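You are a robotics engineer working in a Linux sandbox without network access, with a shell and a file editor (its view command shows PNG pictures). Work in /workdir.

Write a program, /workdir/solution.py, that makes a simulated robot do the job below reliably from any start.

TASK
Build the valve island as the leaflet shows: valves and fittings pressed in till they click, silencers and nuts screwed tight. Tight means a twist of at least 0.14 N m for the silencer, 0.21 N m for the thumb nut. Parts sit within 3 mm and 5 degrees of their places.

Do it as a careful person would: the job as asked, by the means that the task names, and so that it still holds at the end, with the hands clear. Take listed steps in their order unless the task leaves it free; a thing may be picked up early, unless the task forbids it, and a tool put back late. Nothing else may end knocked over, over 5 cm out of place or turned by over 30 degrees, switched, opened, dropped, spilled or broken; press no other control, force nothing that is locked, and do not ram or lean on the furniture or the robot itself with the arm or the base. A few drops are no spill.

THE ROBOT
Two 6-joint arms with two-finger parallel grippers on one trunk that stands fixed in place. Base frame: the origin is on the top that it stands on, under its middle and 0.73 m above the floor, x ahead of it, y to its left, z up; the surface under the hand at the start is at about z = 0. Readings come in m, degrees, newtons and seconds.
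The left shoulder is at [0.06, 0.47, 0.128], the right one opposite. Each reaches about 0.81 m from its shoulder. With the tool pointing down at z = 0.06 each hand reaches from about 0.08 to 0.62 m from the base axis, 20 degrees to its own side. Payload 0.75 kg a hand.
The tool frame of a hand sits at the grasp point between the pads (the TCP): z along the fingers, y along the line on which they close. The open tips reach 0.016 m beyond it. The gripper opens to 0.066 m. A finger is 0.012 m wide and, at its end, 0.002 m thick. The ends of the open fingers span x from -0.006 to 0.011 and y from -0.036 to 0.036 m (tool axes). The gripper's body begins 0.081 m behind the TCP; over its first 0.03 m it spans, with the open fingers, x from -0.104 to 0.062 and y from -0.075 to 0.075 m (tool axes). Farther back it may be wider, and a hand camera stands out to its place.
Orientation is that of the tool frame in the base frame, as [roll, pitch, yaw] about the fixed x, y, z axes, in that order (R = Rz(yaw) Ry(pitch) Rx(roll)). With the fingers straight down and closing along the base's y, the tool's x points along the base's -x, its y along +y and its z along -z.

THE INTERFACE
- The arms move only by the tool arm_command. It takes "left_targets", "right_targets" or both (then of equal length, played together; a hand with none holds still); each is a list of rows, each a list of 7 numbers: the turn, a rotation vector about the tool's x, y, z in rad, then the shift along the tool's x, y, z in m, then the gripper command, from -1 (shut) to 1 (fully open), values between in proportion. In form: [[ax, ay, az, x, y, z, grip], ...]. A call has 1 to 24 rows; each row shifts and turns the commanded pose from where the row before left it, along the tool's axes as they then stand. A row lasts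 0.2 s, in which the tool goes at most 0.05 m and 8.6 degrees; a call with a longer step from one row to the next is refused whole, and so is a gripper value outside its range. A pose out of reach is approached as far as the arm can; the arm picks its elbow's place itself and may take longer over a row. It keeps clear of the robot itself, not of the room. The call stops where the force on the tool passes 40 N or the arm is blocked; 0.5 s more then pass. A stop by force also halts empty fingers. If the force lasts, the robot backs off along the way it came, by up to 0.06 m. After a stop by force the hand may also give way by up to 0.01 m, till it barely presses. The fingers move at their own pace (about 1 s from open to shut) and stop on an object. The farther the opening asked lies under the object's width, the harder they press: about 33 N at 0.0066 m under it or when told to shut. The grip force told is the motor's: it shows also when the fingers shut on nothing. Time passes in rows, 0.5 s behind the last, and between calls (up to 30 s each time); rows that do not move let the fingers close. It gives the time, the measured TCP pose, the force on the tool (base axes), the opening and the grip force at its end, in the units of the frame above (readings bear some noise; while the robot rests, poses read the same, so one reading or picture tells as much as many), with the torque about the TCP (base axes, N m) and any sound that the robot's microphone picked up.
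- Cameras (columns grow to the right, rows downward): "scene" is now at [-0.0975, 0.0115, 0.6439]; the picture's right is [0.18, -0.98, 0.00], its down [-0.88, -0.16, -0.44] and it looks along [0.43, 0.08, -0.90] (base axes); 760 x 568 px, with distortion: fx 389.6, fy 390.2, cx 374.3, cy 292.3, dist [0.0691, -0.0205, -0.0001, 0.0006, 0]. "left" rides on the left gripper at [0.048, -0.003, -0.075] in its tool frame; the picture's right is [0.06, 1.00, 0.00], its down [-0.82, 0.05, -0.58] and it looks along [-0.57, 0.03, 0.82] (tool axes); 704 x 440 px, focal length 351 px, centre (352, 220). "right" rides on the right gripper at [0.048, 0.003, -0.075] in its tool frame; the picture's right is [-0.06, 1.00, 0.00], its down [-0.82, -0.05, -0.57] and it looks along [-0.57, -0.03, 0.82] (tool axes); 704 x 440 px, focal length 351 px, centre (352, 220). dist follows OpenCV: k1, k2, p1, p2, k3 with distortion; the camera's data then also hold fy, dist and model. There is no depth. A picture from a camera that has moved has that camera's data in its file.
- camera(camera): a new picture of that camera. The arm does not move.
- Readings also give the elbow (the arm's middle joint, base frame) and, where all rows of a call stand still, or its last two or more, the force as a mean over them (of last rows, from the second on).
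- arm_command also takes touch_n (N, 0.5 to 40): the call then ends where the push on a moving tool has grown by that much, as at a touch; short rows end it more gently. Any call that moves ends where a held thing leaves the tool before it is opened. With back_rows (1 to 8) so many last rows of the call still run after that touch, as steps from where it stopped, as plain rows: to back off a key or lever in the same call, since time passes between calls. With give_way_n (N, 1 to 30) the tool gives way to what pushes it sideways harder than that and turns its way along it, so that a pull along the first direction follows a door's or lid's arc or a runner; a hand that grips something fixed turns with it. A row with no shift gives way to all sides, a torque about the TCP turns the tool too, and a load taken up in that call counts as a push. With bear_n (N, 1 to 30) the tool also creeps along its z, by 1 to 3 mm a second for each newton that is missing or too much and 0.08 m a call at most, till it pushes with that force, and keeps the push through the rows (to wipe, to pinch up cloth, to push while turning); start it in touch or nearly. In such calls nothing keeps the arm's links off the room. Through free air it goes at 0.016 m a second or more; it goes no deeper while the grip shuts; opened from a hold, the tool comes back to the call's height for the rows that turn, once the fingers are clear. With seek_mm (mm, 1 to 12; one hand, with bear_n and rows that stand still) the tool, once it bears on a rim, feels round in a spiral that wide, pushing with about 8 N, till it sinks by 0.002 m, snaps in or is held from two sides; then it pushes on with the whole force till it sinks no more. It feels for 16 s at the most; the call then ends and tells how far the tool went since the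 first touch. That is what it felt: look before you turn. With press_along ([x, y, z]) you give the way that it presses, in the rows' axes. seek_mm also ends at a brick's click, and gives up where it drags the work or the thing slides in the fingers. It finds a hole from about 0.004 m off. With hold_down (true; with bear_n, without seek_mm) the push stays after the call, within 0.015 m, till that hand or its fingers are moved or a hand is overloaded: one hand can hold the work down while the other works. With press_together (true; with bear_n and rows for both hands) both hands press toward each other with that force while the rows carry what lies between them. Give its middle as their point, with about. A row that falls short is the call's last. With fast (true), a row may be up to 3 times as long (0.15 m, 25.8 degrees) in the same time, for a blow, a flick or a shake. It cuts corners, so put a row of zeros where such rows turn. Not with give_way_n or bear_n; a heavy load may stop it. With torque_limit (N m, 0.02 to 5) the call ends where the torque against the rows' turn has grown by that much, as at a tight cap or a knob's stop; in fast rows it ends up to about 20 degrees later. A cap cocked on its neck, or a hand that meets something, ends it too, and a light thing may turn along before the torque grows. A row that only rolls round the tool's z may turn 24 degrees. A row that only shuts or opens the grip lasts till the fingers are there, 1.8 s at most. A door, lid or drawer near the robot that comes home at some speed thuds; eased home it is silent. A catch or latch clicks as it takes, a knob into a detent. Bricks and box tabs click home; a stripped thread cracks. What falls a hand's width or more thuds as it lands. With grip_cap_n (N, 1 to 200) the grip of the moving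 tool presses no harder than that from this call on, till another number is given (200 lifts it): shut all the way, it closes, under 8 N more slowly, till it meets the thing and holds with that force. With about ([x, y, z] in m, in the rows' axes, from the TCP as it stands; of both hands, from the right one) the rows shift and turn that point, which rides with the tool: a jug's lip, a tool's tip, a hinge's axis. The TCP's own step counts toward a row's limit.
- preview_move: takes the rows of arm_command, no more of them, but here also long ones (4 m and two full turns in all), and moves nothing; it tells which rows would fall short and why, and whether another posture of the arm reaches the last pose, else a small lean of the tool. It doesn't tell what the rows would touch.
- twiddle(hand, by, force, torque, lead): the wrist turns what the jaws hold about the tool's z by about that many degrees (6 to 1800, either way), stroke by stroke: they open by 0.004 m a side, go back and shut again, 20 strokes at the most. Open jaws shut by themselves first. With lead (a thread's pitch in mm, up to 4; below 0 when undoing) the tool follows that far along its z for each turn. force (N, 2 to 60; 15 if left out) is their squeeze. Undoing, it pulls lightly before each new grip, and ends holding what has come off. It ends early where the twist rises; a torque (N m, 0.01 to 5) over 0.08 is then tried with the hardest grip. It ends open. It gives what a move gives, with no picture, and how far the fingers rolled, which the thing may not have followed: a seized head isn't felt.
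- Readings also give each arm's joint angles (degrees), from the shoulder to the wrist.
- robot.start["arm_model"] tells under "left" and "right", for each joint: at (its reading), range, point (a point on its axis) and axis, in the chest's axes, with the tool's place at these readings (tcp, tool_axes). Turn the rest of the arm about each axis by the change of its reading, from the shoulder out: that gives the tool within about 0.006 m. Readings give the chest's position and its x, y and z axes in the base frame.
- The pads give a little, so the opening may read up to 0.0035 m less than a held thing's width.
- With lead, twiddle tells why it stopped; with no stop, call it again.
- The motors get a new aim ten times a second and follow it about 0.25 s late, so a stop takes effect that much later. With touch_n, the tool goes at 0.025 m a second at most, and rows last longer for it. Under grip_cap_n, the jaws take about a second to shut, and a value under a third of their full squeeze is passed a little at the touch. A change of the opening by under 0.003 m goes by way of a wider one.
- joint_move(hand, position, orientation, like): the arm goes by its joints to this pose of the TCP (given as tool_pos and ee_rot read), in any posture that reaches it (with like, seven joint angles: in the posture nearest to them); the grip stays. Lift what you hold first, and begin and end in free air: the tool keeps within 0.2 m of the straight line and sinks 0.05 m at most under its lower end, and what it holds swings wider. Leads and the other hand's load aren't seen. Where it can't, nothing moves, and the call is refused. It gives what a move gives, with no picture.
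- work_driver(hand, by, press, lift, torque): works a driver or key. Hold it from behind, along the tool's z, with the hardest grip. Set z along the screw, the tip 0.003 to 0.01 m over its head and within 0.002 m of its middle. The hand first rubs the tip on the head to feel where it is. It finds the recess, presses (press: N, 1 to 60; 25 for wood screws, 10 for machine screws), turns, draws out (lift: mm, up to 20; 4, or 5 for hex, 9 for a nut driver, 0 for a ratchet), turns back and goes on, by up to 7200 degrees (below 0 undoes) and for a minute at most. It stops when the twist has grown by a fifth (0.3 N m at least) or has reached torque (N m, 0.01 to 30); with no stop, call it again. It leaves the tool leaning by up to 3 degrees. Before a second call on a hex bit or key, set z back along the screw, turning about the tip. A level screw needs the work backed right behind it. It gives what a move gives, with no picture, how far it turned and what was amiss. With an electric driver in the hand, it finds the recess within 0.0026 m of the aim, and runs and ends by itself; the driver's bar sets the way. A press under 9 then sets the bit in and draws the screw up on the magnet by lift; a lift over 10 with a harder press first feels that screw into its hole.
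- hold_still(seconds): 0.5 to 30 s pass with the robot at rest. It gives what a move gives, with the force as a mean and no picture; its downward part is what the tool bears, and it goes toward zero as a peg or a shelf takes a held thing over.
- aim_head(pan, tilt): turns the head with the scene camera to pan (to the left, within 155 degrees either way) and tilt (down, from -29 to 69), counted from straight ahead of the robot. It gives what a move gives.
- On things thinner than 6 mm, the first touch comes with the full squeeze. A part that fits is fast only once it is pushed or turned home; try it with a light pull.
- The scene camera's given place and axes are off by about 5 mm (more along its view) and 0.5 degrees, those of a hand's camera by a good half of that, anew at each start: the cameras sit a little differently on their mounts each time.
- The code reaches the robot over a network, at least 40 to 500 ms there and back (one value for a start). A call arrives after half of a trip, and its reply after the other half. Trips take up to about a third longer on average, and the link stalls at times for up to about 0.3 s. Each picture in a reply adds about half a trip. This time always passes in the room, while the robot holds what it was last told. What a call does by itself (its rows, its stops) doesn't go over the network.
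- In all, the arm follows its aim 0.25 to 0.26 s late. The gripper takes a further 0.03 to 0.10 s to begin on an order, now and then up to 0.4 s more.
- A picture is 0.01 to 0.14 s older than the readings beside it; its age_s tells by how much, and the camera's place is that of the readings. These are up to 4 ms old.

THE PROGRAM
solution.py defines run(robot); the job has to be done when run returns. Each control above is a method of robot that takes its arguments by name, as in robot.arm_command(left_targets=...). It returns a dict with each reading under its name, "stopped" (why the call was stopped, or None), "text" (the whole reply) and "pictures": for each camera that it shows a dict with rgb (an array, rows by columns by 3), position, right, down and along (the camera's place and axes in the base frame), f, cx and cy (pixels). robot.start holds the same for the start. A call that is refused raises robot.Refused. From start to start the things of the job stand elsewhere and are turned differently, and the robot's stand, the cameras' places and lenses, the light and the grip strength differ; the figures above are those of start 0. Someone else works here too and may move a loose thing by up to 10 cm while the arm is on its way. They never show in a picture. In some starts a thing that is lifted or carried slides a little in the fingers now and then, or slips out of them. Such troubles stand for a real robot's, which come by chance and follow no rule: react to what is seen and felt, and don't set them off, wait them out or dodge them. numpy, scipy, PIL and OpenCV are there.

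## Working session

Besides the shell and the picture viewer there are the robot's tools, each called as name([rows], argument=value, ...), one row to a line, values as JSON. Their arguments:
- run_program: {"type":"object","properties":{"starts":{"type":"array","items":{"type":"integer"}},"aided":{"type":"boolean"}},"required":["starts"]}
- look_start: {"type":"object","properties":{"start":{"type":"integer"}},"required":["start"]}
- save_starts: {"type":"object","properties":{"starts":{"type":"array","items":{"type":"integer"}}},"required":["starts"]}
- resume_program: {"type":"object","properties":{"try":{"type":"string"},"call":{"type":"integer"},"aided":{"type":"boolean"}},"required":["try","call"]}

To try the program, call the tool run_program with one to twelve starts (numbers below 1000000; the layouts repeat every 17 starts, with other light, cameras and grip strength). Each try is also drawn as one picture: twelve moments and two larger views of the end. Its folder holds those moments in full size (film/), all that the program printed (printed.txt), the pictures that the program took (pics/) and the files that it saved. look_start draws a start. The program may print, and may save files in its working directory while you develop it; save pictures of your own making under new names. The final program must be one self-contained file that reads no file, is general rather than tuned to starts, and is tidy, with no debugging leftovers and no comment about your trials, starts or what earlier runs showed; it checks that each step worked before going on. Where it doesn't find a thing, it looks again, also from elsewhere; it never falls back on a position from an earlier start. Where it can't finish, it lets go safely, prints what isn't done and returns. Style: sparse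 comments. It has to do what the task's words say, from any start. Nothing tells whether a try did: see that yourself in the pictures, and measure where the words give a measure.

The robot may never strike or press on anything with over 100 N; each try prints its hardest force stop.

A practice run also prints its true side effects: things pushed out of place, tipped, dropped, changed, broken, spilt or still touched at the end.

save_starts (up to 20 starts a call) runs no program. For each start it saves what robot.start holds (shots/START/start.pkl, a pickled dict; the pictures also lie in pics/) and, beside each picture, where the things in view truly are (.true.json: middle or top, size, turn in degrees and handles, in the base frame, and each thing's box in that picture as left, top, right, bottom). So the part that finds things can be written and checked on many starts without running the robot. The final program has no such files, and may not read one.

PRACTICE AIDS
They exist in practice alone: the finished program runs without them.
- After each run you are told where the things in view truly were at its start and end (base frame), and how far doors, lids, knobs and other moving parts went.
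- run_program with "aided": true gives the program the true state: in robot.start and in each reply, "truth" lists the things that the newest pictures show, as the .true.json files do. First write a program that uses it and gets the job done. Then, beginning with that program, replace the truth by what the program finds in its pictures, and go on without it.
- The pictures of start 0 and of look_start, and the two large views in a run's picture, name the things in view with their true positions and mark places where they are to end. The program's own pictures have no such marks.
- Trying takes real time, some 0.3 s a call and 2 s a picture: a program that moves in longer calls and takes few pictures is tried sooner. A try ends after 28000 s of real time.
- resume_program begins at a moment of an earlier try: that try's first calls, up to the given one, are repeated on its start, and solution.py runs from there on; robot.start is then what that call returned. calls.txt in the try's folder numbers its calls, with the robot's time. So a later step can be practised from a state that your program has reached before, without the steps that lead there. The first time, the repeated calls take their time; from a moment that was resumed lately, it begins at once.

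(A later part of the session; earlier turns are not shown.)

```bash
cd /workdir/runs && for s in 120 121 122 123 125 126 127 129 131 133 134 135; do echo "== $s"; grep -E "SETBACK|RATE|INJECT|TRUTH|STOP" 034_start$s/out.txt | sed -e 's/the commanded pose.*//' | cut -c1-170 | uniq -c | head -22; done
```

```text
== 120
      1 RATE 0.25
      1 INJECT fitting [0.24 0.03 0.1 ]
      1 SETBACK injected drop 
      1   TRUTH tube fitting [0.24 0.05 0.01] t90 y-177
      1 INJECT fitting [0.12 0.04 0.08]
      1 SETBACK injected drop 
      1   TRUTH tube fitting [0.24 0.05 0.01] t90 y-177 tube fitting [0.1  0.02 0.01] t90 y-42
      2 SETBACK the fitting is not home 
      1 SETBACK the silencer is not as it was seen 
      1 STOP stopped in row 1 (left hand): the held thing left the tool; 
      1 SETBACK the arm was stopped: stopped in row 1 (left hand): the held thing left the tool; 
      1 SETBACK the fingers do not get round the nut 
== 121
      1 RATE 0.15
      1 INJECT lift [ 0.23 -0.09  0.08]
      1 SETBACK injected drop 
      1   TRUTH
      4 SETBACK the fitting is not home 
      1 SETBACK the fitting is not in its seat 
      1 SETBACK the fitting is not as it was seen 
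      1 INJECT silencer [ 0.1  -0.06  0.09]
      1 SETBACK injected drop 
      1   TRUTH silencer [0.1  0.06 0.01] t92 y175
      1 SETBACK the silencer is not as it was seen 
== 122
      1 RATE 0.15
      1 INJECT belt [0.41 0.04 0.09]
      1 SETBACK injected drop 
      1   TRUTH
      1 INJECT tape [0.16 0.31 0.08]
      1 SETBACK injected drop 
      1   TRUTH tape valve [0.19 0.3  0.01] t90 y-13
     20 SETBACK no belt can be taken 
== 123
      1 RATE 0.25
      1 INJECT lift [0.36 0.01 0.1 ]
      1 SETBACK injected drop 
      1   TRUTH lift valve [0.28 0.02 0.01] t90 y-168 tube fitting [0.23 0.01 0.01] t90 y-80
      1 INJECT lift [0.4  0.   0.09]
      1 SETBACK injected drop 
      1   TRUTH lift valve [0.4  0.02 0.04] t90 y-173 tube fitting [0.23 0.01 0.01] t90 y-80
      1 INJECT fitting [ 0.44 -0.14  0.1 ]
      1 SETBACK injected drop 
      1   TRUTH tube fitting [0.23 0.01 0.01] t90 y-80 tube fitting [ 0.43 -0.13  0.01] t90 y-114
      4 SETBACK the fitting is not as it was seen 
      1 SETBACK no fitting can be taken 
      4 SETBACK the fitting is not as it was seen 
      1 SETBACK no fitting can be taken 
      8 SETBACK the fitting is not as it was seen 
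      1 SETBACK no fitting can be taken 
      3 SETBACK the fitting is not as it was seen 
== 125
      1 RATE 0.25
      1 INJECT belt [0.32 0.04 0.1 ]
      1 SETBACK injected drop 
      1   TRUTH belt valve [0.26 0.02 0.01] t90 y26
      1 SETBACK the fitting is not home 
      1 SETBACK the silencer is not as it was seen 
      1 INJECT silencer [0.2  0.01 0.09]
      1 SETBACK injected drop 
      1   TRUTH silencer [0.17 0.02 0.01] t92 y68
      1 SETBACK the silencer is not as it was seen 
      1 INJECT silencer [0.46 0.05 0.06]
      1 SETBACK injected drop 
      1   TRUTH silencer [ 0.49 -0.06  0.01] t92 y-166
      1 INJECT nut [0.27 0.14 0.11]
      1 SETBACK injected drop 
      1   TRUTH thumb nut [0.27 0.09 0.04] t90 y40
      1 SETBACK the nut is not home 
      1 STOP stopped in row 1 (left hand): the held thing left the tool; 
      1 SETBACK the arm was stopped: stopped in row 1 (left hand): the held thing left the tool; 
      1 STOP stopped in row 1 (left hand): the held thing left the tool; 
      1 SETBACK the arm was stopped: stopped in row 1 (left hand): the held thing left the tool; 
      2 SETBACK no nut can be taken 
== 126
      1 RATE 0.15
      1 STOP stopped in row 13 (left hand): the held thing left the tool; 
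      1 SETBACK the arm was stopped: stopped in row 13 (left hand): the held thing left the tool; 
      1 SETBACK there is no room for the fingers beside the tape 
      1 SETBACK the kick is not as it was seen 
      1 SETBACK the fitting is not as it was seen 
      1 SETBACK the silencer is not as it was seen 
      1 SETBACK the rail is not held as it should be 
      1 STOP stopped in row 1 (left hand): the held thing left the tool; 
== 127
      1 RATE 0.15
      1 INJECT kick [0.43 0.38 0.02]
      1 SETBACK injected drop 
      1   TRUTH
      9 SETBACK no kick can be taken 
      1 SETBACK the kick is not as it was seen 
      1 SETBACK no kick can be taken 
      1 SETBACK the kick is not as it was seen 
      8 SETBACK no kick can be taken 
== 129
      1 RATE 0.25
      1 SETBACK the lift is not home 
      1 INJECT fitting [ 0.26 -0.07  0.1 ]
      1 SETBACK injected drop 
      1   TRUTH
     20 SETBACK no fitting can be taken 
== 131
      1 RATE 0.15
      1 INJECT belt [ 0.19 -0.04  0.08]
      1 SETBACK injected drop 
      1   TRUTH belt valve [ 0.21 -0.04  0.06] t30 y102
      7 SETBACK no belt can be taken 
      1 STOP stopped in row 5 (right hand): the force on the tool passed its limit at 42 N (the readings are from after the stop); 
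      1 SETBACK the belt is not as it was seen 
      1 SETBACK no belt can be taken 
      1 STOP stopped in row 5 (left hand): the force on the tool passed its limit at 40 N (the readings are from after the stop); 
      1 SETBACK the belt is not as it was seen 
      1 SETBACK no rail can be taken 
      1 INJECT rail [ 0.17 -0.06  0.09]
      1 SETBACK injected drop 
      1   TRUTH
      3 SETBACK no rail can be taken 
      1 SETBACK the rail is not as it was seen 
      1 SETBACK no rail can be taken 
      1 SETBACK the rail is not as it was seen 
      1 SETBACK no rail can be taken 
      1 SETBACK the rail is not as it was seen 
      1 SETBACK no rail can be taken 
      1 SETBACK the rail is not as it was seen 
== 133
      1 RATE 0.25
      1 SETBACK the lift is not home 
      1 INJECT fitting [ 0.28 -0.17  0.1 ]
      1 SETBACK injected drop 
      1   TRUTH tube fitting [ 0.32 -0.11  0.01] t90 y-15 silencer [ 0.47 -0.23  0.01] t92 y112
      1 SETBACK the fitting is not as it was seen 
      1 SETBACK the silencer is not as it was seen 
== 134
      1 RATE 0.15
      1 INJECT nut [0.35 0.19 0.09]
      1 SETBACK injected drop 
      1   TRUTH
      1 SETBACK the nut is not as it was seen 
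      1 SETBACK no nut can be taken 
      2 SETBACK the nut is not as it was seen 
      1 SETBACK no nut can be taken 
      1 SETBACK the nut is not as it was seen 
      1 SETBACK no nut can be taken 
      1 SETBACK the nut is not as it was seen 
      1 SETBACK no nut can be taken 
      4 SETBACK the nut is not as it was seen 
      1 SETBACK no nut can be taken 
      1 SETBACK the nut is not as it was seen 
      1 SETBACK no nut can be taken 
      5 SETBACK the nut is not as it was seen 
== 135
      1 RATE 0.25
      1 INJECT lift [0.38 0.04 0.07]
      1 SETBACK injected drop 
      1   TRUTH lift valve [0.35 0.04 0.04] t90 y177 belt valve [0.52 0.26 0.01] t90 y-177
      1 INJECT kick [0.34 0.41 0.01]
      1 SETBACK injected drop 
      1   TRUTH lift valve [0.35 0.04 0.04] t90 y177 belt valve [0.52 0.26 0.01] t90 y-177
      1 INJECT belt [0.12 0.04 0.07]
      1 SETBACK injected drop 
      1   TRUTH kick valve [0.27 0.51 0.02] t150 y-146 lift valve [0.35 0.04 0.04] t90 y177
      1 SETBACK the kick is not as it was seen 
```

```bash
cd /workdir && ./build.sh && wc -l solution.py src/*.py && cat build.sh && ls runs | tail -5
```

```text
1811 solution.py
  1811 solution.py
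   267 src/10_vision.py
    11 src/15_dbg.py
    51 src/20_parts.py
    62 src/30_chain.py
   272 src/35_arm.py
   119 src/40_world.py
   155 src/45_survey.py
    54 src/50_room.py
   217 src/55_plan.py
   176 src/60_watch.py
   427 src/70_job.py
  3622 total
#!/bin/bash
cd /workdir; cat src/*.py > dev/core.py; cat dev/core.py "$@" > solution.py; python -m py_compile solution.py && wc -l solution.py
034_start129
034_start131
034_start133
034_start134
034_start135
```

```bash
cd /workdir && cat src/70_job.py
```

```text
class Job(Watch):
    SAFE = 0.095

    def __init__(self, robot):
        super().__init__(robot)
        self.calibrated, self.searches, self.trouble = [], 0, None
        for arm in self.arms:
            arm.find_fingers(View(robot.start['pictures'][arm.side]))

    def rise(self, arm, height):
        T = arm.pose()
        if height > 0.004:
            arm.through([above(arm, T, h, False) for h in np.linspace(0, height, 6)[1:]], 0.014)

    def travel(self, arm, T):
        """Up, across by the joints on a way that is clear, and down."""
        self.rise(arm, self.SAFE - arm.lowest(arm.pose()))
        over = above(arm, T, max(self.SAFE - arm.lowest(T), 0))
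        if arm.margin(over) < -8:
            raise Setback('a pose is out of reach')
        room = Room(self.fixed) if self.island is None else self.planner().room()
        for thing in self.things + [self.island] * bool(self.island):
            thing.trust = min(thing.trust, 1)
        s = np.linspace(0, 1, 15)[1:, None]
        ways = []
        for back, fold in ((0, 0), (8, 0), (16, 5), (28, 15), (40, 30), (10, -15)):
            path = arm.q + s * (arm.solve(over) - arm.q) + np.sin(np.pi * s) * np.radians([0, -back, fold, 0, back - fold, 0])
            path[:-1] = np.clip(path[:-1], np.radians(arm.LOW - 8), np.radians(arm.HIGH + 1))
            poses = [arm.chain.forward(q + arm.slack(q)) for q in path[:-1]]
            ways.append((min(min(room.clearance(P, arm.gap), room.distances(arm.bulk(P)).min(), 0.012) for P in poses), path))
        clear, path = max(ways, key=lambda w: w[0])
        if clear < 0.012: log('  way %.1f' % (clear / MM))  # dbg
        if not arm.follow(path):
            raise Setback('the arm was stopped: ' + arm.reply['stopped'])
        if np.abs(over - T).max() > MM:
            arm.line(T)

    def park(self):
        for arm, side in zip(self.arms, (1, -1)):
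            if not arm.load and np.linalg.norm(arm.pose()[:3, 3] - [0.22, 0.6 * side, 0.22]) > 0.05:
                self.travel(arm, pointing([0.22, 0.6 * side, 0.22], 40 * side))

    def calibrate(self, arm):
        """Views of the manifold from different sides tell how the joints are off."""
        if arm in self.calibrated:
            return
        side, target, room = np.sign(arm.chain.base[1]), self.island.T[:3, 3], self.planner().room()
        views = 0
        for yaw, pitch, height in ((-45, 20, 0.19), (-110, 10, 0.16), (0, -20, 0.16), (-70, -15, 0.2), (-150, 0, 0.17), (-20, 0, 0.17)):
            T = arm.leaned(pointing(target + [-0.02, 0.05 * side, height], yaw * side, pitch), target)
            if views < 3 and arm.margin(T) > -2 and room.clearance(T, arm.gap) > 0.02:
                self.travel(arm, T)
                view, blocked = self.look(arm)
                if arm.lens is arm.mount:
                    arm.find_fingers(view)
                views += self.see(arm, self.island, view, blocked) is not None
                log('  cal', np.degrees(arm.error))  # dbg
        if views < 2:
            raise Setback('the manifold is not where it was')
        self.calibrated.append(arm)

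    def descend(self, arm, goal, height, step, slanting=True):
        """Sideways first, then down to this height over the goal."""
        if np.linalg.norm((above(arm, goal, height, slanting) - arm.pose())[:3, 3]) > 0.004:
            arm.through([above(arm, goal, h, slanting) for h in np.linspace((arm.pose() - goal)[2, 3], height, 6)], step)

    def close_in(self, arm, part, T, find):
        """Brings the open jaws round a part; find reads their goal from a new picture."""
        over = max(apply(part.T, part.shape.points)[:, 2].max() + 0.007 - arm.lowest(T), 0.025)
        self.travel(arm, above(arm, T, over + 0.035))
        goal = find()
        for height, within in ((over, 3 * MM), (0, 2 * MM)):
            for _ in range(2):
                self.descend(arm, goal, height, 0.012 if height else 0.007)
                arm.settle(above(arm, goal, height), 0.4 * within, 3)
                goal = find()
                miss = np.linalg.norm((above(arm, goal, height) - arm.pose())[:3, 3])
                log('  miss', fmt(inv(arm.pose()) @ above(arm, goal, height)))  # dbg
                if miss < within:
                    break
        if miss > 5 * MM:
            raise Setback(f'the fingers do not get round the {part.kind}')
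        return goal

    def pick(self, arm, part, grasp, T):
        def find():
            goal = self.see_part(arm, part) @ held
            if self.planner().room(part).clearance(goal, grasp.wide) < -2 * MM:
                raise Setback(f'there is no room for the fingers beside the {part.kind}')
            return goal

        held = inv(part.T) @ T
        self.calibrate(arm)
        self.tracker.add(part, [0.005, 0.005, 0.02 if part.kind in ROUND and part.T[2, 2] > 0.9 else 0.06])
        arm.jaws(grasp.wide)
        goal = self.close_in(arm, part, T, find)
        self.grip(arm, part, grasp, inv(arm.pose()) @ goal @ inv(held))
        self.things.remove(part)
        arm.line(raised(arm.pose(), 0.03), 0.008)
        self.look(arm)

    def grip(self, arm, part, grasp, G):
        arm.jaws(0)
        if not -4.5 * MM < arm.gap - grasp.width < 2.5 * MM:
            gap = arm.gap
            arm.jaws(grasp.loose)
            raise Setback(f'the fingers shut to {gap / MM:.0f} mm on the {part.kind}')
        y = G[:3, :3] @ grasp.T[:3, 1]
        if part.kind not in ROUND:
            G = about(np.zeros(3), Rot.from_rotvec(np.cross(y, [0, np.sign(y[1]), 0])).as_matrix()) @ G
        G = moved(G, [0, -apply(G, grasp.point)[1], 0])
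        arm.load, arm.G, arm.taken, arm.grasp = part, G, G, grasp

    def release(self, arm, gap):
        part, arm.load = arm.load, None
        part.T = arm.pose() @ arm.G
        if part not in self.things:
            self.things.append(part)
        arm.relax()
        arm.jaws(gap)

    def set_down(self, arm, seats):
        part = arm.load
        for grasp in (arm.actual(), arm.grasp):
            T = self.planner().set_down(arm, grasp, part, seats)[1]
            if T is not None:
                break
        else:
            raise Setback(f'there is no place for the {part.kind}')
        W = T @ inv(grasp.T)
        log('  set down', fmt(W))  # dbg
        self.travel(arm, above(arm, T, 0.04))
        try:
            self.look(arm)
            height = 0.012
        except Setback:
            height = 0.038
        T = W @ inv(arm.G)
        if strain(arm, T, 0.0, self.planner().room(), 0) == np.inf:
            T = W @ grasp.T
            T = raised(T, -apply(T @ arm.G, part.shape.points)[:, 2].min())
        self.descend(arm, T, height, 0.008)
        arm.settle(raised(T, height), 1.2 * MM, 3)
        arm.touch_down(height + 0.012)
        log('  table', fmt(inv(W) @ arm.pose() @ arm.G), arm.force)  # dbg
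        self.release(arm, arm.grasp.wide)
        part.T, part.trust = W, 0
        self.rise(arm, 0.03)

    def line_up(self, arm, S):
        """Brings the held part just over the mouth of its seat S; gives the tool's pose at the seat."""
        part = arm.load
        feet = part.shape.points[part.shape.points[:, 2] < 0.1 * MM]
        for k, height in enumerate((0.02,) + (0.005,) * 5):
            M = self.see_island(arm)
            goal = M @ S @ inv(arm.G)
            off = apply(inv(M @ S) @ arm.pose() @ arm.G, feet) - feet
            log('  rel', fmt(inv(M @ S) @ arm.pose() @ arm.G))  # dbg
            if strain(arm, goal, arm.gap, self.planner().room(), 0, 3 * MM) == np.inf:
                return None
            if k > 1 and np.linalg.norm(off[:, :2], axis=1).max() < (0.5 + 0.2 * k) * MM:
                break
            self.descend(arm, goal, ENTRY[part.kind] + height, 0.008, False)
            arm.settle(raised(goal, ENTRY[part.kind] + height), (0.9 if k == 0 else 0.4) * MM, 4)
        return goal

    def enter(self, arm, goal, S):
        """Feels the part into the mouth; gives the tool's pose at the seat if it went in."""
        entry = ENTRY[arm.load.kind]
        arm.line(raised(goal, entry - (5 if arm.load.kind in ('rail', 'nut') else 3.5) * MM), 0.002)
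        log('  down', fmt(inv(goal @ arm.G) @ arm.pose() @ arm.G), arm.force)  # dbg
        for force, sway in ((2, 0), (3, 1.5 * MM), (3, 3 * MM), (4, 4 * MM)):
            if (arm.pose() - goal)[2, 3] < entry - 3 * MM:
                break
            arm.push(force, goal, sway)
            log('  feel', fmt(inv(goal @ arm.G) @ arm.pose() @ arm.G), arm.force)  # dbg
        seat = self.see_island(arm) @ S
        off = inv(seat) @ arm.pose() @ arm.G
        log('  in', fmt(off))  # dbg
        return seat @ inv(arm.G) if off[2, 3] < entry - 2 * MM and np.hypot(*off[:2, 3]) < 3 * MM and off[2, 2] > 0.99 else None

    def deliver(self, arm, seats):
        """Puts the held part into one of the seats; gives the tool's pose there, or None if this grip won't do."""
        part = arm.load
        for attempt in range(4):
            grasp = arm.actual()
            cost, T, _, seat = min(((*self.planner().give(arm, grasp, part, seat), seat) for seat in seats), key=lambda g: g[0])
            log('  give %.1f' % cost, seat, 'slant %.0f' % grasp.slant)  # dbg
            if cost == np.inf:
                return None
            S = inv(self.island.T) @ T @ arm.G
            hover = above(arm, T, ENTRY[part.kind] + 0.045)
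            if np.abs(hover - arm.pose())[:3, :3].max() < 0.3 and np.linalg.norm((hover - arm.pose())[:2, 3]) < 0.025:
                arm.line(hover)
            else:
                self.travel(arm, hover)
            arm.heard = ''
            goal = self.line_up(arm, S)
            if goal is not None:
                goal = self.enter(arm, goal, S)
            if goal is not None:
                part.seat = seat
                return goal
            self.rise(arm, 0.02)
            self.jolted()
        self.failures.append((arm.side, T))
        return None

    def press(self, arm, goal):
        for force, sway in ((6, 0), (10, MM), (14, 0), (18, 0), (18, 1.5 * MM), (23, 0), (28, 0)):
            off = (arm.pose() - goal)[:3, 3]
            if 'snap' in arm.heard or off[2] < -4 * MM or np.hypot(*off[:2]) > 4 * MM:
                break
            arm.push(force, goal, sway)
            log('  press', force, fmt(inv(goal @ arm.G) @ arm.pose() @ arm.G), arm.force, 'snap' in arm.heard)  # dbg
        return 'snap' in arm.heard

    def lower(self, arm, goal, end):
        """Lets the part down over the studs or into the hole till it rests."""
        for _ in range(5):
            height = (arm.pose() - goal)[2, 3]
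            if height < end + 2 * MM:
                break
            arm.line(raised(goal, max(height - 0.008, end + 0.5 * MM)), 0.003)
            if (arm.pose() - goal)[2, 3] > height - 2 * MM:
                arm.push(3, goal, 2 * MM)
            log('  lower', fmt(inv(goal @ arm.G) @ arm.pose() @ arm.G), arm.force)  # dbg
        arm.push(2.5, goal)
        log('  rests', fmt(inv(goal @ arm.G) @ arm.pose() @ arm.G), arm.force)  # dbg
        return (arm.pose() - goal)[2, 3] < end + 3 * MM

    def stroke(self, arm, part, degrees):
        """Turns the screw on by so much at most; tells whether it is tight."""
        length, firm = THREADS[part.kind]
        near, before = 360 * length / PITCH - 250, self.island.T
        twists, forced, tight = [0], part.forced, False
        while degrees > 1 and part.forced < forced + 45 and not tight:
            step = min(degrees, 92, max(near - part.turned, 15 if twists[-1] < 0.1 else 5))
            arm.wind(apply(arm.pose() @ arm.G, np.zeros(3)), step, PITCH * MM)
            if 'crack' in arm.heard:
                raise Setback('a thread cracked')
            degrees -= step
            part.turned += step
            twists.append(arm.twist() - np.mean(arm.drag))
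            if part.turned > near and twists[-1] > 0.55 * firm:
                part.forced += step
                self.tracker.loosen(self.island, [3 * MM, 3 * MM, 0.03])
                self.see_island(arm)
                # Pads that keep slipping, or a manifold that turns along, also tell that the screw is home.
                tight = np.mean(twists[-2:]) > firm or part.forced > 220 or (inv(before) @ self.island.T)[1, 0] < -0.1
        log('  stroke', round(part.turned), *np.round(np.array(twists[1:]) * 100).astype(int), 'gap %.1f' % (arm.gap / MM), 'drag %.2f' % np.mean(arm.drag), 'forced %d swing %.1f' % (part.forced, np.degrees((inv(before) @ self.island.T)[1, 0])))  # dbg
        return tight

    def screw(self, arm, part, goal):
        grasp = arm.grasp
        length = THREADS[part.kind][0]
        if not part.turned:
            self.lower(arm, goal, length * MM)
        limit = part.turned + 360 * length / PITCH + 900
        while not self.stroke(arm, part, self.planner().sweep(arm, part, 1)):
            self.release(arm, grasp.loose)
            back = self.planner().sweep(arm, part, -1)
            awkward = part.tries == 1 and part.turned > 500 and any(g.slant < grasp.slant - 12 for _, _, g in self.planner().gives(part, part.seat)[:1])
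            if part.turned > limit or back < 30 or awkward:
                return False
            arm.wind(part.T[:3, 3], -back)
            if grasp.slant < 5:
                arm.drag.append(-arm.twist())
            self.jolted()
            W = raised(self.see_island(arm) @ rigid(None, np.array(part.seat) * MM), max(length - part.turned * PITCH / 360, 0) * MM)
            side = W[:3, :3].T @ arm.pose()[:3, 1]
            goal = W @ rigid(turn('z', np.degrees(np.arctan2(-side[0], side[1])))) @ grasp.T
            # The jaws centre the screw by themselves; each correction would drag the manifold a little.
            off = inv(arm.pose()) @ goal
            log('  off', back, fmt(off))  # dbg
            if (np.abs(off[:3, 3]) > [3.5 * MM, 2.5 * MM, 2 * MM]).any() or off[2, 2] < np.cos(0.03):
                arm.settle(goal, 0.7 * MM, 4)
            self.grip(arm, part, grasp, inv(grasp.T))
            if part.turned < 500:
                arm.push(2)
            else:
                self.draw_back(arm, part)
        return True

    def draw_back(self, arm, part):
        """The strokes make the manifold wander; the held screw leads it back."""
        way = apply(self.home, np.array(part.seat) * MM) - self.seat(part.seat)[:3, 3]
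        if np.linalg.norm(way) > 0.03:
            arm.line(moved(arm.pose(), unit(way) * 6 * MM), 0.002)
            self.tracker.loosen(self.island, [3 * MM, 3 * MM, 0.03])
            self.see_island(arm)
            log('  drawn', way / MM, (apply(self.home, np.array(part.seat) * MM) - self.seat(part.seat)[:3, 3]) / MM)  # dbg

    def regrip(self, part):
        """Takes hold again of a part that sits in its seat but isn't home."""
        def find():
            height = self.height_in_seat(arm, part)
            if height is None:
                self.things.remove(part)
                raise Setback(f'the {part.kind} is not in its seat')
            part.T = raised(self.seat(part.seat), height)
            return raised(self.island.T @ held, height)

        ways = self.planner().gives(part, part.seat)[:3]
        if not ways:
            raise Setback(f'the {part.kind} is out of reach in its seat')
        _, arm, grasp = ways[part.tries // 2 % len(ways)]
        self.calibrate(arm)
        held = inv(self.island.T) @ self.planner().give(arm, grasp, part, part.seat)[1]
        arm.jaws(grasp.loose)
        part.T = raised(self.seat(part.seat), 0.008)
        self.close_in(arm, part, raised(self.island.T @ held, 0.008), find)
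        arm.heard = ''
        self.grip(arm, part, grasp, inv(grasp.T))
        return arm, self.island.T @ held

    def fasten(self, arm, goal):
        part = arm.load
        part.tries += 1
        if self.home is None:
            self.home = self.island.T
        fast = self.screw(arm, part, goal) if part.kind in THREADS else self.lower(arm, goal, 0) if part.kind == 'rail' else self.press(arm, goal)
        if arm.load:
            self.release(arm, arm.grasp.loose)
        self.rise(arm, 0.045)
        self.jolted()
        if not fast or part.kind in (*THREADS, 'rail'):
            height = self.height_in_seat(arm, part)
            if part.kind in THREADS:
                fast = fast and (height or 0) < 2.5 * MM
            else:
                fast = height is not None and height < (2.5 if part.kind == 'rail' else 0.8) * MM and (fast or part.tries > 3)
        if not fast:
            raise Setback(f'the {part.kind} is not home')
        self.things.remove(part)
        self.todo.remove((part.kind, part.seat))
        self.built.append((part.shape, rigid(None, np.array(part.seat) * MM)))
        self.island.shape = joined(self.built)
        log('DONE', part.kind, part.seat, 'real %.0f' % (time.time() - STARTED), 'sim', arm.reply['time'])  # dbg

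    def look_around(self):
        """Searches the table with the hands' cameras, each time from other sides."""
        self.phantoms = []
        self.searches += 1
        for arm, side in zip(self.arms, (1, -1)):
            arm.jaws(0.066)
            for x, y, yaw in ((0.36, 0.36, -60), (0.34, 0.1, -100), (0.2, 0.14, -20)):
                T = pointing([x, y * side, 0.2], (yaw + 45 * np.sin(2.4 * self.searches - 2.4)) * side, -10)
                if arm.margin(T) > -5:
                    self.travel(arm, T)
                    view, blocked = self.look(arm)
                    self.notice([t for t in self.scan(view, arm.eye(), blocked) if t.kind in dict(self.due())])
            self.park()

    def due(self):
        """The steps that may be taken now."""
        return [step for step in self.todo if step[0] == self.todo[0][0] or step[0] in STATIONS]

    def unload(self):
        for arm in self.arms:
            if arm.load:
                self.set_down(arm, [seat for kind, seat in self.todo if kind == arm.load.kind])

    def advance(self):
        self.unload()
        self.park()
        self.survey()
        part = next((t for t in self.things if t.seat), None)
        if part:
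            return self.fasten(*self.regrip(part))
        move = self.planner().next_move(self.due())
        if move is None:
            self.look_around()
            raise Setback(f'no {self.todo[0][0]} can be taken')
        part, arm, grasp, T, seat = move
        try:
            self.pick(arm, part, grasp, T)
        except Setback:
            self.failures.append((arm.side, T))
            raise
        goal = self.deliver(arm, [s for kind, s in self.todo if kind == part.kind]) if seat else None
        return self.unload() if goal is None else self.fasten(arm, goal)

    def recover(self):
        """Notes what the hands have lost, and lets go of what sits in a seat."""
        for arm in self.arms:
            if arm.load:
                arm.play([arm.aim] * 4)
                if arm.load.seat:
                    self.release(arm, arm.grasp.loose)
                elif arm.gap < 3.5 * MM:
                    arm.load = None
                    arm.jaws(0.03)

    def let_go(self):
        for arm in self.arms:
            if arm.load:
                arm.touch_down(0.2)
                self.release(arm, arm.grasp.wide)

    def attempt(self, step):
        try:
            self.recover()
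            step()
        except (Setback, ValueError, cv2.error) as why:
            self.trouble = why
            log("SETBACK", why, "" if isinstance(why, Setback) else traceback.format_exc())  # dbg

    def work(self):
        idle = 0
        while self.todo and idle < 20:
            left = len(self.todo)
            self.attempt(self.advance)
            idle = idle + 1 if len(self.todo) == left else 0
        for step in (self.unload, self.unload, self.let_go, self.park, self.park):
            self.attempt(step)


def run(robot):
    job = Job(robot)
    job.work()
    if job.todo:
        print(f"Not done: {', '.join(kind for kind, _ in job.todo)}. Last trouble: {job.trouble}.")
    else:
        print('The valve island is built.')
```

```bash
cd /workdir && cat src/60_watch.py src/45_survey.py src/15_dbg.py src/20_parts.py
```

```text
class Watch:
    """Knows what stands where, and keeps that up to date from the pictures."""

    def __init__(self, robot):
        self.arms = [Arm(robot, side) for side in ('left', 'right')]
        self.head = Head(robot)
        self.tracker = Tracker()
        for camera in self.arms + [self.head]:
            self.tracker.add(camera, camera.DOUBT)
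        self.todo = list(STEPS)
        self.built = [(SHAPES['manifold'], np.eye(4))]
        self.island = self.home = None
        self.fixed = self.screens = fixtures(self.arms)
        self.things, self.phantoms, self.failures = [], [], []

    def planner(self):
        return Planner(self.arms, self.fixed, self.island, self.things, self.failures, self.phantoms)

    def seat(self, seat):
        return self.island.T @ rigid(None, np.array(seat) * MM)

    def see(self, camera, thing, view, blocked):
        """Where the picture shows the thing, or None if it isn't near its expected place."""
        prior = self.tracker.prior(camera, thing)
        T, score, H = locate(view, thing.shape, prior, blocked)
        if score < 0.5 and thing is self.island:
            P = self.tracker.P.copy()
            self.tracker.loosen(thing, [0.01, 0.01, 0.08])
            wider = locate(view, thing.shape, self.tracker.prior(camera, thing), blocked)
            log('  wider %.2f %.2f' % (score, wider[1]))  # dbg
            if wider[1] > score + 0.06:
                T, score, H = wider
            else:
                self.tracker.P = P
        log('  see', dump(view, [(thing.shape, T)], blocked, thing.kind), thing.kind, '%.2f' % score, fmt(inv(prior[0]) @ T))  # dbg
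        miss = untwist(inv(prior[0]) @ T)
        if score < (0.27 if thing.trust == 2 and miss @ prior[1] @ miss < 16 else 0.38):
            return None
        self.tracker.update(camera, thing, T, H)
        return camera.eye() @ T

    def screened(self, view, arm, shape, T, blocked):
        """The mask, with those edges of a part added that the island hides."""
        idx, uv = outline(view, shape, T)[:2]
        eye, blocked = inv(self.island.T) @ arm.eye(), blocked.copy()
        for u, v in uv[self.island.shape.hides(eye[:3, 3], apply(eye @ T, shape.p[idx]), 0.5 * MM)]:
            cv2.circle(blocked, (int(u), int(v)), 6, 1, -1)
        return blocked

    def look(self, arm):
        view = arm.look()
        self.tracker.loosen(arm, arm.DOUBT * (0.025 + 0.05 * min(np.linalg.norm(arm.q - arm.looked), 2)))
        arm.looked = arm.q
        blocked = arm.shade(view)
        if arm.load and not arm.load.seat:
            T = inv(arm.lens) @ arm.G
            T, score = in_jaws(view, arm.load.shape, T, inv(arm.lens) @ arm.taken, arm.lens, self.screened(view, arm, arm.load.shape, T, blocked))
            log('  held', dump(view, [(arm.load.shape, T)], blocked, 'held'), '%.2f' % score, fmt(arm.lens @ T @ inv(arm.G)), 'gap %.1f' % (arm.gap / MM))  # dbg
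            if score < 0.35 or arm.gap < arm.grasp.width - 5 * MM:
                raise Setback(f'the {arm.load.kind} is not held as it should be')
            arm.G = arm.lens @ T
            blocked = cv2.dilate(arm.load.shape.draw(view, T, blocked), np.ones((5, 5)))
        return view, blocked

    def jolted(self):
        self.tracker.loosen(self.island, [1.5 * MM, 1.5 * MM, 0.015])

    def see_island(self, arm, view=None, blocked=None):
        if view is None:
            view, blocked = self.look(arm)
        blocked = blocked.copy()
        for part in self.things:
            for height in (0, 0.008) if part.seat else ():
                blocked |= cv2.dilate(part.shape.draw(view, inv(arm.eye()) @ raised(self.seat(part.seat), height), 0 * blocked), np.ones((9, 9)))
        M = self.see(arm, self.island, view, blocked)
        if M is None:
            raise Setback('the manifold is not where it was')
        self.island.trust = 2
        return M

    def wanted(self):
        return ['long rack', 'wide rack'] + [kind for kind, _ in self.todo]

    def floor(self, low, high):
        """The height of what bears a thing that is either at the low point on the table or at the high one on a plate."""
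        for thing in [self.island] + [t for t in self.things if 'rack' in t.kind]:
            plate = thing.shape.corners[0].max(0)
            if any((np.abs(apply(inv(thing.T), p)[:2]) < plate[:2] - inset).all() for p, inset in ((low, 0.003), (high, 0.008))):
                return plate[2]
        return 0.0

    def scan(self, view, eye, blocked=0):
        scan = Scan(view, eye, masked(view, eye, self.screens) | blocked)
        wanted = self.wanted()
        for shape, S in self.built:
            scan.hide(shape, self.island.T @ S)
        for thing in self.phantoms + [t for t in self.things if t.seat]:
            scan.hide(thing.shape, thing.T)
            if thing.seat:
                wanted.remove(thing.kind)
        found = scan.find(wanted, self.floor, Room(self.island.solids()))
        log('  scan', dump(view, [(t.shape, inv(eye) @ t.T) for t in found], None, 'scan'), len(found), 'of', len(wanted), *['%s lies' % t.kind for t in found if t.T[2, 2] < 0.9])  # dbg
        return found

    def notice(self, found):
        """What was found replaces what was known, unless that was seen from nearer."""
        ranked = [t for t in self.things if t.seat]
        ranked += [next((t for t in self.things if t.trust > f.trust and t.same(f)), f) for f in found]
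        ranked += [t for t in self.things if not any(t.same(r) for r in ranked)]
        self.things = []
        for thing in ranked:
            if thing not in self.things and sum(t.kind == thing.kind for t in self.things) < self.wanted().count(thing.kind):
                self.things.append(thing)

    def survey(self, parts=True):
        view = self.head.look()
        if self.island is None:
            leaflet = find_leaflet(view, view.read)[0]
            if leaflet is not None:
                self.fixed = self.fixed + [apply(leaflet, block(z * np.tan(LEAN) - 8, 195, -215, 215, 0, z + 15)) for z in range(0, 260, 15)]
                self.screens = self.screens + [apply(leaflet, [(z * np.tan(LEAN), y, z) for z in (0.03, 0.3) for y in (-0.215, 0.215)])]
            self.island = Thing('manifold', rigid(None, [0.3, 0, 0]))
        kept = 0 if self.island.slot is None else refit(view, self.head.eye(), self.island.shape, self.island.T)[1]
        if kept < 0.62:
            W, score = find_manifold(view, self.head.eye(), self.island.shape, self.island.T[:2, 3], 0.25)
            log('  manifold %.2f %.2f' % (kept, score), fmt(W))  # dbg
            if max(kept, score) < 0.45:
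                raise Setback('the manifold is not in sight')
            if score > kept + 0.03:
                if np.linalg.norm((W - self.island.T)[:2, 3]) > 0.03:
                    self.home = None
                self.island.T = rigid(turn('z', np.degrees(np.arctan2(W[1, 0], W[0, 0]))), [*W[:2, 3], 0])
                self.tracker.add(self.island, [0.012, 0.012, 0.03])
        self.jolted()
        self.see(self.head, self.island, view, None)
        for thing in self.things:
            if thing.seat:
                thing.T = self.seat(thing.seat)
        if parts:
            self.notice(self.scan(view, self.head.eye()))

    def see_part(self, arm, part):
        """Looks for a loose part at its place; if it isn't so, the picture tells what is there instead."""
        view, blocked = self.look(arm)
        before = part.T
        W = self.see(arm, part, view, blocked)
        if W is not None and part.trust < 2:
            scan = Scan(view, arm.eye(), blocked)
            overlap = scan.match(part.shape, W, scan.main(part.kind)[0], 1)[0]
            log('  overlap %.2f' % overlap)  # dbg
            W = W if overlap > 0.55 else None
        if W is None:
            found = [t for t in self.scan(view, arm.eye(), blocked) if t.kind == part.kind]
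            self.things.remove(part)
            if not any(t.same(part) for t in found):
                self.phantoms.append(Thing(part.kind, before))
            for thing in found:
                thing.trust = 1
            self.notice(found)
            raise Setback(f'the {part.kind} is not as it was seen')
        part.trust = 2
        return W

    def height_in_seat(self, arm, part):
        """How far the part stands above its seat, or None if it isn't there."""
        view, blocked = self.look(arm)
        M = self.see_island(arm, view, blocked)
        S = inv(arm.eye()) @ M @ rigid(None, np.array(part.seat) * MM)
        blocked = self.screened(view, arm, part.shape, S, blocked)
        prior = S, np.diag(1 / np.square([0.02, 0.02, 0.01, 0.5 * MM, 0.5 * MM, 0.008]))
        T, score, _ = max((fit(view, part.shape, S @ rigid(None, [0, 0, h]), prior, blocked, (4, 2)) for h in np.arange(0, ENTRY[part.kind] + 0.002, 0.003)),
                          key=lambda f: f[1])
        log('  seated', dump(view, [(part.shape, T)], blocked, 'seated'), '%.2f' % score, fmt(inv(S) @ T))  # dbg
        return (inv(S) @ T)[2, 3] if score > 0.4 and (inv(S) @ T)[2, 3] > -5 * MM else None


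class Overhead(View):
    """A picture turned as if its camera looked straight down on the table."""
    PIXEL, FAR, SIDE = 1.6 * MM, 0.66, 0.45

    def __init__(self, view, eye):
        self.eye = rigid(np.array([[0., -1, 0], [-1, 0, 0], [0, 0, -1]]), eye[:3, 3])
        self.h, self.w = 440, 560
        self.f = np.full(2, eye[2, 3] / self.PIXEL)
        self.c = np.array([self.SIDE - eye[1, 3], self.FAR - eye[0, 3]]) / self.PIXEL
        rays = self.ray(pixels(self)) @ self.eye[:3, :3].T @ eye[:3, :3]
        self.img = view.sample(np.clip(view.project(rays), -9, 2000))


def pixels(view):
    return np.stack(np.meshgrid(np.arange(view.w), np.arange(view.h)), -1)


def ramp(x, a, b):
    return np.clip((x - a) / (b - a), 0, 1)


def in_axes(R, doubt):
    """Information in a thing's axes from doubts about turn and shift in other axes."""
    A = np.kron(np.eye(2), R)
    return A.T @ np.diag(1 / np.square(doubt)) @ A


def refit(view, eye, shape, W, blocked=None, reach=(3, 2)):
    """Fits a thing that stays on its support."""
    T = inv(eye) @ W
    T, score, _ = fit(view, shape, T, (T, in_axes(W[:3, :3], [1e-3, 1e-3, 0.1, 0.005, 0.005, 1e-4])), blocked, reach)
    return eye @ T, score


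def find_manifold(view, eye, shape, near, radius):
    top = Overhead(view, eye)
    poses = [inv(top.eye) @ rigid(turn('z', yaw), [*near, 0]) for yaw in range(0, 360, 3)]
    found = []
    for T, _, shift in slide(top, shape, poses, radius / top.PIXEL, None)[:16]:
        W = moved(top.eye @ T, -0.96 * top.PIXEL * np.array([shift[1], shift[0], 0]))
        found += [refit(view, eye, shape, W @ rigid(turn('z', half)), None, (4, 2)) for half in (0, 180)]
    return max(found, key=lambda f: f[1])


def find_leaflet(view, eye):
    """The sheet leans back and bears four by two dark drawings; gives the middle of its lower edge."""
    def sheet(across, up):
        return np.array([(v * np.sin(LEAN), u, v * np.cos(LEAN)) for u in across for v in up]) * MM

    grey = cv2.GaussianBlur(np.log(view.img.mean(2) + 5), (0, 0), 2)
    columns, rows = [-154, -52, 50, 152], (68, 196)
    dark = sheet(columns, rows)
    light = [sheet(np.add(columns, du), np.add(rows, dv)) for du, dv in ((0, -45), (5, 42), (50, -20), (-50, -20))]
    grid = np.stack(np.meshgrid(np.arange(0.38, 0.7, 0.005), np.arange(-0.4, 0.4, 0.005), [0]), -1).reshape(-1, 1, 3)
    best = None, 0.1
    for yaw in range(-30, 31, 3):
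        d, *l = (view.sample(view.project(apply(inv(eye), grid + p @ turn('z', yaw).T)), grey) for p in [dark] + light)
        score = np.minimum(np.min(l, 0) - d, 0.7).mean(1)
        if score.max() > best[1]:
            best = rigid(turn('z', yaw), grid[score.argmax(), 0]), score.max()
    return best


class Scan:
    """Finds loose things in one picture by matching drawings of them with its colours."""
    TINTS = {'blue': 0, 'navy': 0, 'green': 1, 'red': 2, 'yellow': 3, 'bronze': 3, 'brass': 3, 'black': 4}

    def __init__(self, view, eye, blocked):
        self.view, self.eye, self.blocked = view, eye, blocked
        x, y, _ = view.ground(eye, pixels(view)).transpose(2, 0, 1)
        self.table = (x > -0.1) & (x < 0.66) & (np.abs(y) < 0.62) & (np.hypot(x, y) < 0.76) & (blocked == 0)
        white = np.percentile(view.img[self.table], 60, 0) if self.table.any() else 255
        hue, colour, light = cv2.split(cv2.cvtColor(np.float32(view.img / white), cv2.COLOR_RGB2HSV))
        vivid = ramp(colour, 0.15, 0.4) * ramp(light, 0.12, 0.22)
        self.maps = [vivid * ramp(np.abs((hue - h + 180) % 360 - 180), w + 8, w) for h, w in ((222, 20), (137, 25), (2, 14), (42, 14))]
        self.maps.append(ramp(light, 0.66, 0.5) * (1 - vivid))
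        self.free = [np.float32(blocked == 0) for _ in self.maps]

    def paint(self, shape, W, size, origin=(0, 0)):
        tints = [self.TINTS.get(c, 8) + 1 for c in shape.colours]
        canvas = shape.draw(self.view, inv(self.eye) @ W, np.zeros(size, np.uint8), tints, origin)
        return {t - 1: np.uint8(canvas == t) for t in set(tints) - {9}}

    def hide(self, shape, W):
        margin = int(np.clip(4 * MM * self.view.f[0] / np.linalg.norm((W - self.eye)[:3, 3]), 2, 10))
        for tint, mask in self.paint(shape, W, self.table.shape).items():
            self.free[tint] *= 1 - cv2.dilate(mask, np.ones((2 * margin + 1,) * 2))

    def match(self, shape, W, main, reach):
        """The share of overlap between drawing and colours at the best shift, and the pose there."""
        uv = self.view.project(apply(inv(self.eye) @ W, shape.points))
        low, high = np.floor(uv.min(0)).astype(int) - 5, np.ceil(uv.max(0)).astype(int) + 6
        if (high - low).max() > 900:
            return 0.0, W
        size, middle = tuple(high - low + 2 * reach), tuple((low + high - 1) / 2)
        both, either = 0, 1e-3
        for tint, mask in self.paint(shape, W, (high - low)[::-1], low).items():
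            free = cv2.getRectSubPix(self.free[tint], size, middle)
            seen = cv2.getRectSubPix(self.maps[tint], size, middle) * free
            around = cv2.dilate(mask, np.ones((9, 9))) if tint == main else mask
            hit, near, shown = (cv2.matchTemplate(a, np.float32(b), cv2.TM_CCORR) for a, b in ((seen, mask), (seen, around), (free, mask)))
            both = both + 2 * hit
            either = either + near + 0.6 * shown + 0.4 * mask.sum()
        _, score, _, at = cv2.minMaxLoc(both / either)
        a, b = self.view.ground(self.eye, [middle, np.add(middle, at) - reach], apply(W, shape.points)[:, 2].mean())
        return score, moved(W, b - a)

    def main(self, kind):
        k = {'fitting': 2, 'silencer': 2, 'nut': 1, 'rail': 1}.get(kind, 0)
        return self.TINTS[SHAPES[kind].colours[k]], SHAPES[kind].corners[k]

    def guesses(self, kind, count, floor):
        shape = SHAPES[kind]
        main, body = self.main(kind)
        width = np.sort(np.ptp(body, axis=0))[1] * self.view.f[0] / self.eye[2, 3] / 1.2
        blobs = self.maps[main] * self.free[main]
        blobs = (cv2.GaussianBlur(blobs, (0, 0), width / 3) - 0.7 * cv2.blur(blobs, (int(4 * width),) * 2)) * self.table
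        peaks = np.argwhere((blobs > 0.08) & (blobs == cv2.dilate(blobs, np.ones((int(1.5 * width),) * 2))))
        long = np.ptp(shape.points[:, 0]) > 0.1
        for v, u in sorted(peaks, key=lambda p: -blobs[tuple(p)])[:count + 4]:
            found = []
            for rest in RESTS[kind]:
                yaws = [0] if kind in ROUND and rest[1] % 180 == 0 else range(0, 360 if rest[0] == 103 else 180, 5) if long else range(0, 360, 15)
                tried = []
                for yaw in yaws:
                    W = resting(kind, rest, yaw)
                    centre = apply(W, body.mean(0))
                    z = centre[2] + ('rack' not in kind) * floor(*(self.view.ground(self.eye, (u, v), centre[2] + h) for h in (0, 0.022)))
                    W = moved(W, self.view.ground(self.eye, (u, v), z) - centre)
                    tried.append(self.match(shape, W, main, int(width * (0.6 if kind in ROUND else 1.3))))
                for overlap, W in sorted(tried, key=lambda t: -t[0])[:2]:
                    if overlap > 0.35:
                        W, edges = refit(self.view, self.eye, shape, W, self.blocked)
                        found.append((max(overlap, self.match(shape, W, main, 1)[0]) + 0.4 * edges - 0.08 * (rest != (0, 0)), kind, W, main))
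                if any(f[0] > 1.05 for f in found):
                    break
            if found:
                yield max(found, key=lambda f: f[0])

    def find(self, wanted, floor, taken):
        """Large things first, so that their colours aren't taken for small ones; none lies where room is taken."""
        things = []
        for group in (('long rack', 'wide rack'), ('rail',), ('silencer', *STATIONS), ('nut',), ('fitting',)):
            guesses = [g for kind in group if kind in wanted for g in self.guesses(kind, wanted.count(kind), floor)]
            for worth, kind, W, main in sorted(guesses, key=lambda g: -g[0]):
                overlap = self.match(SHAPES[kind], W, main, 1)[0]
                DEBUG.append((kind, W, worth, overlap))  # dbg
                thing = Thing(kind, W)
                likely = min(overlap + 0.3, worth) > (0.65 if kind == 'fitting' else 0.87) and taken.distances(thing.middle()[None])[0] > 2 * MM
                if likely and sum(t.kind == kind for t in things) < wanted.count(kind):
                    things.append(thing)
                    self.hide(thing.shape, W)
        return things
import os, time, pickle, traceback  # dbg
np.set_printoptions(precision=2, suppress=True, linewidth=200)  # dbg
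DEBUG, COUNT, STARTED = [], [0], time.time()  # dbg
def log(*a):  # dbg
    with open('out.txt', 'a') as f: print(*a, file=f)  # dbg
def fmt(T): x = untwist(T); return ' '.join('%.1f' % v for v in np.r_[np.degrees(x[:3]), x[3:] * 1e3])  # dbg
def dump(view, items, blocked=None, tag=''):  # dbg
    im = cv2.resize(np.ascontiguousarray(view.rgb[..., ::-1]), None, fx=2, fy=2, interpolation=cv2.INTER_CUBIC)  # dbg
    for s, T in items:  # dbg
        for u, v in outline(view, s, T, blocked)[1]: cv2.circle(im, (int(u * 2 + 1), int(v * 2 + 1)), 1, (255, 0, 255), -1)  # dbg
    COUNT[0] += 1; cv2.imwrite('d%03d_%s.jpg' % (COUNT[0], tag.replace(' ', '')), im, [1, 80]); return '#%d' % COUNT[0]  # dbg


def slab(x, y, z0, z1):
    return np.vstack([lathe([(4, z0), (4, z1)], i * (x - 4), j * (y - 4), 12) for i in (-1, 1) for j in (-1, 1)])


def valve(colour):
    return Shape([(colour, block(-10.8, 10.8, -30, 30, 11, 36.8)), ('black', block(-10.7, 10.7, -30, -8.6, 36.8, 58.8)),
                  ('brass', lathe([(4.7, 0), (4.7, 11)], 0, -14.3, 16)), ('brass', lathe([(3, 0), (3, 11)], 0, 15.7, 16))])


def fingers(gap):
    tip = [(8.73, 0, 16), (-3.25, 0, 16), (6.73, 1.65, 16), (-3.25, 1.65, 16)]
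    root = [(-16.2, 3.6, -20), (13.9, 17.8, -20), (13.9, 3.6, -20), (-16.2, 17.8, -20)]
    return [(np.array(tip + root) * MM + [0, gap / 2, 0]) * [1, side, 1] for side in (-1, 1)]


STATIONS = {'kick': -48, 'lift': -16, 'belt': 16, 'tape': 48}
SHAPES = {
    'manifold': Shape([('metal', slab(132, 50, 4.5, 24))]
                      + [('metal', lathe([(7.9, 24), (7.9, 49.8)], x, 30, 20)) for x in (-88, 88)]
                      + [('metal', lathe([(3.8, 49.8), (3.8, 75), (2.8, 76)], x, 30, 16)) for x in (-88, 88)],
                      [(x, y, 24, r) for x in STATIONS.values() for y, r in ((30, 4.3), (0, 5.8), (-36, 5.8))]
                      + [(x, -26, 24, 5.9) for x in (-112, 112)], 3 * MM),
    'kick': valve('blue'), 'lift': valve('green'), 'belt': valve('yellow'), 'tape': valve('red'),
    'fitting': Shape([('brass', lathe([(4.8, 0), (4.8, 11)])), ('metal', lathe([(7.5, 11), (7.5, 25.7), (6.3, 27.2)])),
                      ('blue', lathe([(6.6, 27.2), (6.6, 31)]))], [(0, 0, 31, 2.8)]),
    'silencer': Shape([('brass', lathe([(4.3, 0), (4.3, 9.3)])), ('black', lathe([(12.8, 9.3), (12.8, 19.7)])),
                       ('bronze', lathe([(12, 19.7), (12, 45), (9, 51)]))]),
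    'rail': Shape([('navy', slab(100, 11, 0, 5.4)), ('navy', block(-44.7, 44.7, -5.6, 5.6, 5.4, 29.5))],
                  [(x, 0, 5.4, 4.8) for x in (-88, 88)], 2 * MM),
    'nut': Shape([('brass', lathe([(8.7, 0), (8.7, 15)])), ('black', lathe([(13.8, 15), (13.8, 27)]))], [(0, 0, 27, 4.5)]),
    'long rack': Shape([('black', slab(100, 38, 0, 20))], step=3 * MM),
    'wide rack': Shape([('black', slab(88, 44, 0, 20))], step=3 * MM),
}
LEAN = np.radians(28)
ROUND = ('fitting', 'silencer', 'nut')
# The ways a part can lie, upright first: turns about its x and y.
RESTS = {'fitting': [(0, 0), (0, 90), (0, 180)], 'silencer': [(0, 0), (0, 92), (0, 180)], 'nut': [(0, 0), (0, 71), (0, 90), (0, 180)],
         'rail': [(0, 0), (103, 0), (180, 0)], 'long rack': [(0, 0)], 'wide rack': [(0, 0)],
         **dict.fromkeys(STATIONS, [(0, 0), (0, 90), (0, -90), (90, 0), (-90, 0), (-44, 0), (45, 0), (-150, 0)])}


def resting(kind, rest, yaw, xy=(0, 0)):
    R = turn('xyz', [*rest, yaw])
    return rigid(R, [*xy, -(SHAPES[kind].points @ R[2]).min()])


# The leaflet's steps: each part with its seat on the manifold (mm).
STEPS = ([(name, (x, 14.2, 13)) for name, x in STATIONS.items()] + [('fitting', (x, -36, 13)) for x in STATIONS.values()]
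         + [('silencer', (x, -26, 15)) for x in (-112, 112)] + [('rail', (0, 30, 50))] + [('nut', (x, 30, 55.5)) for x in (-88, 88)])
```

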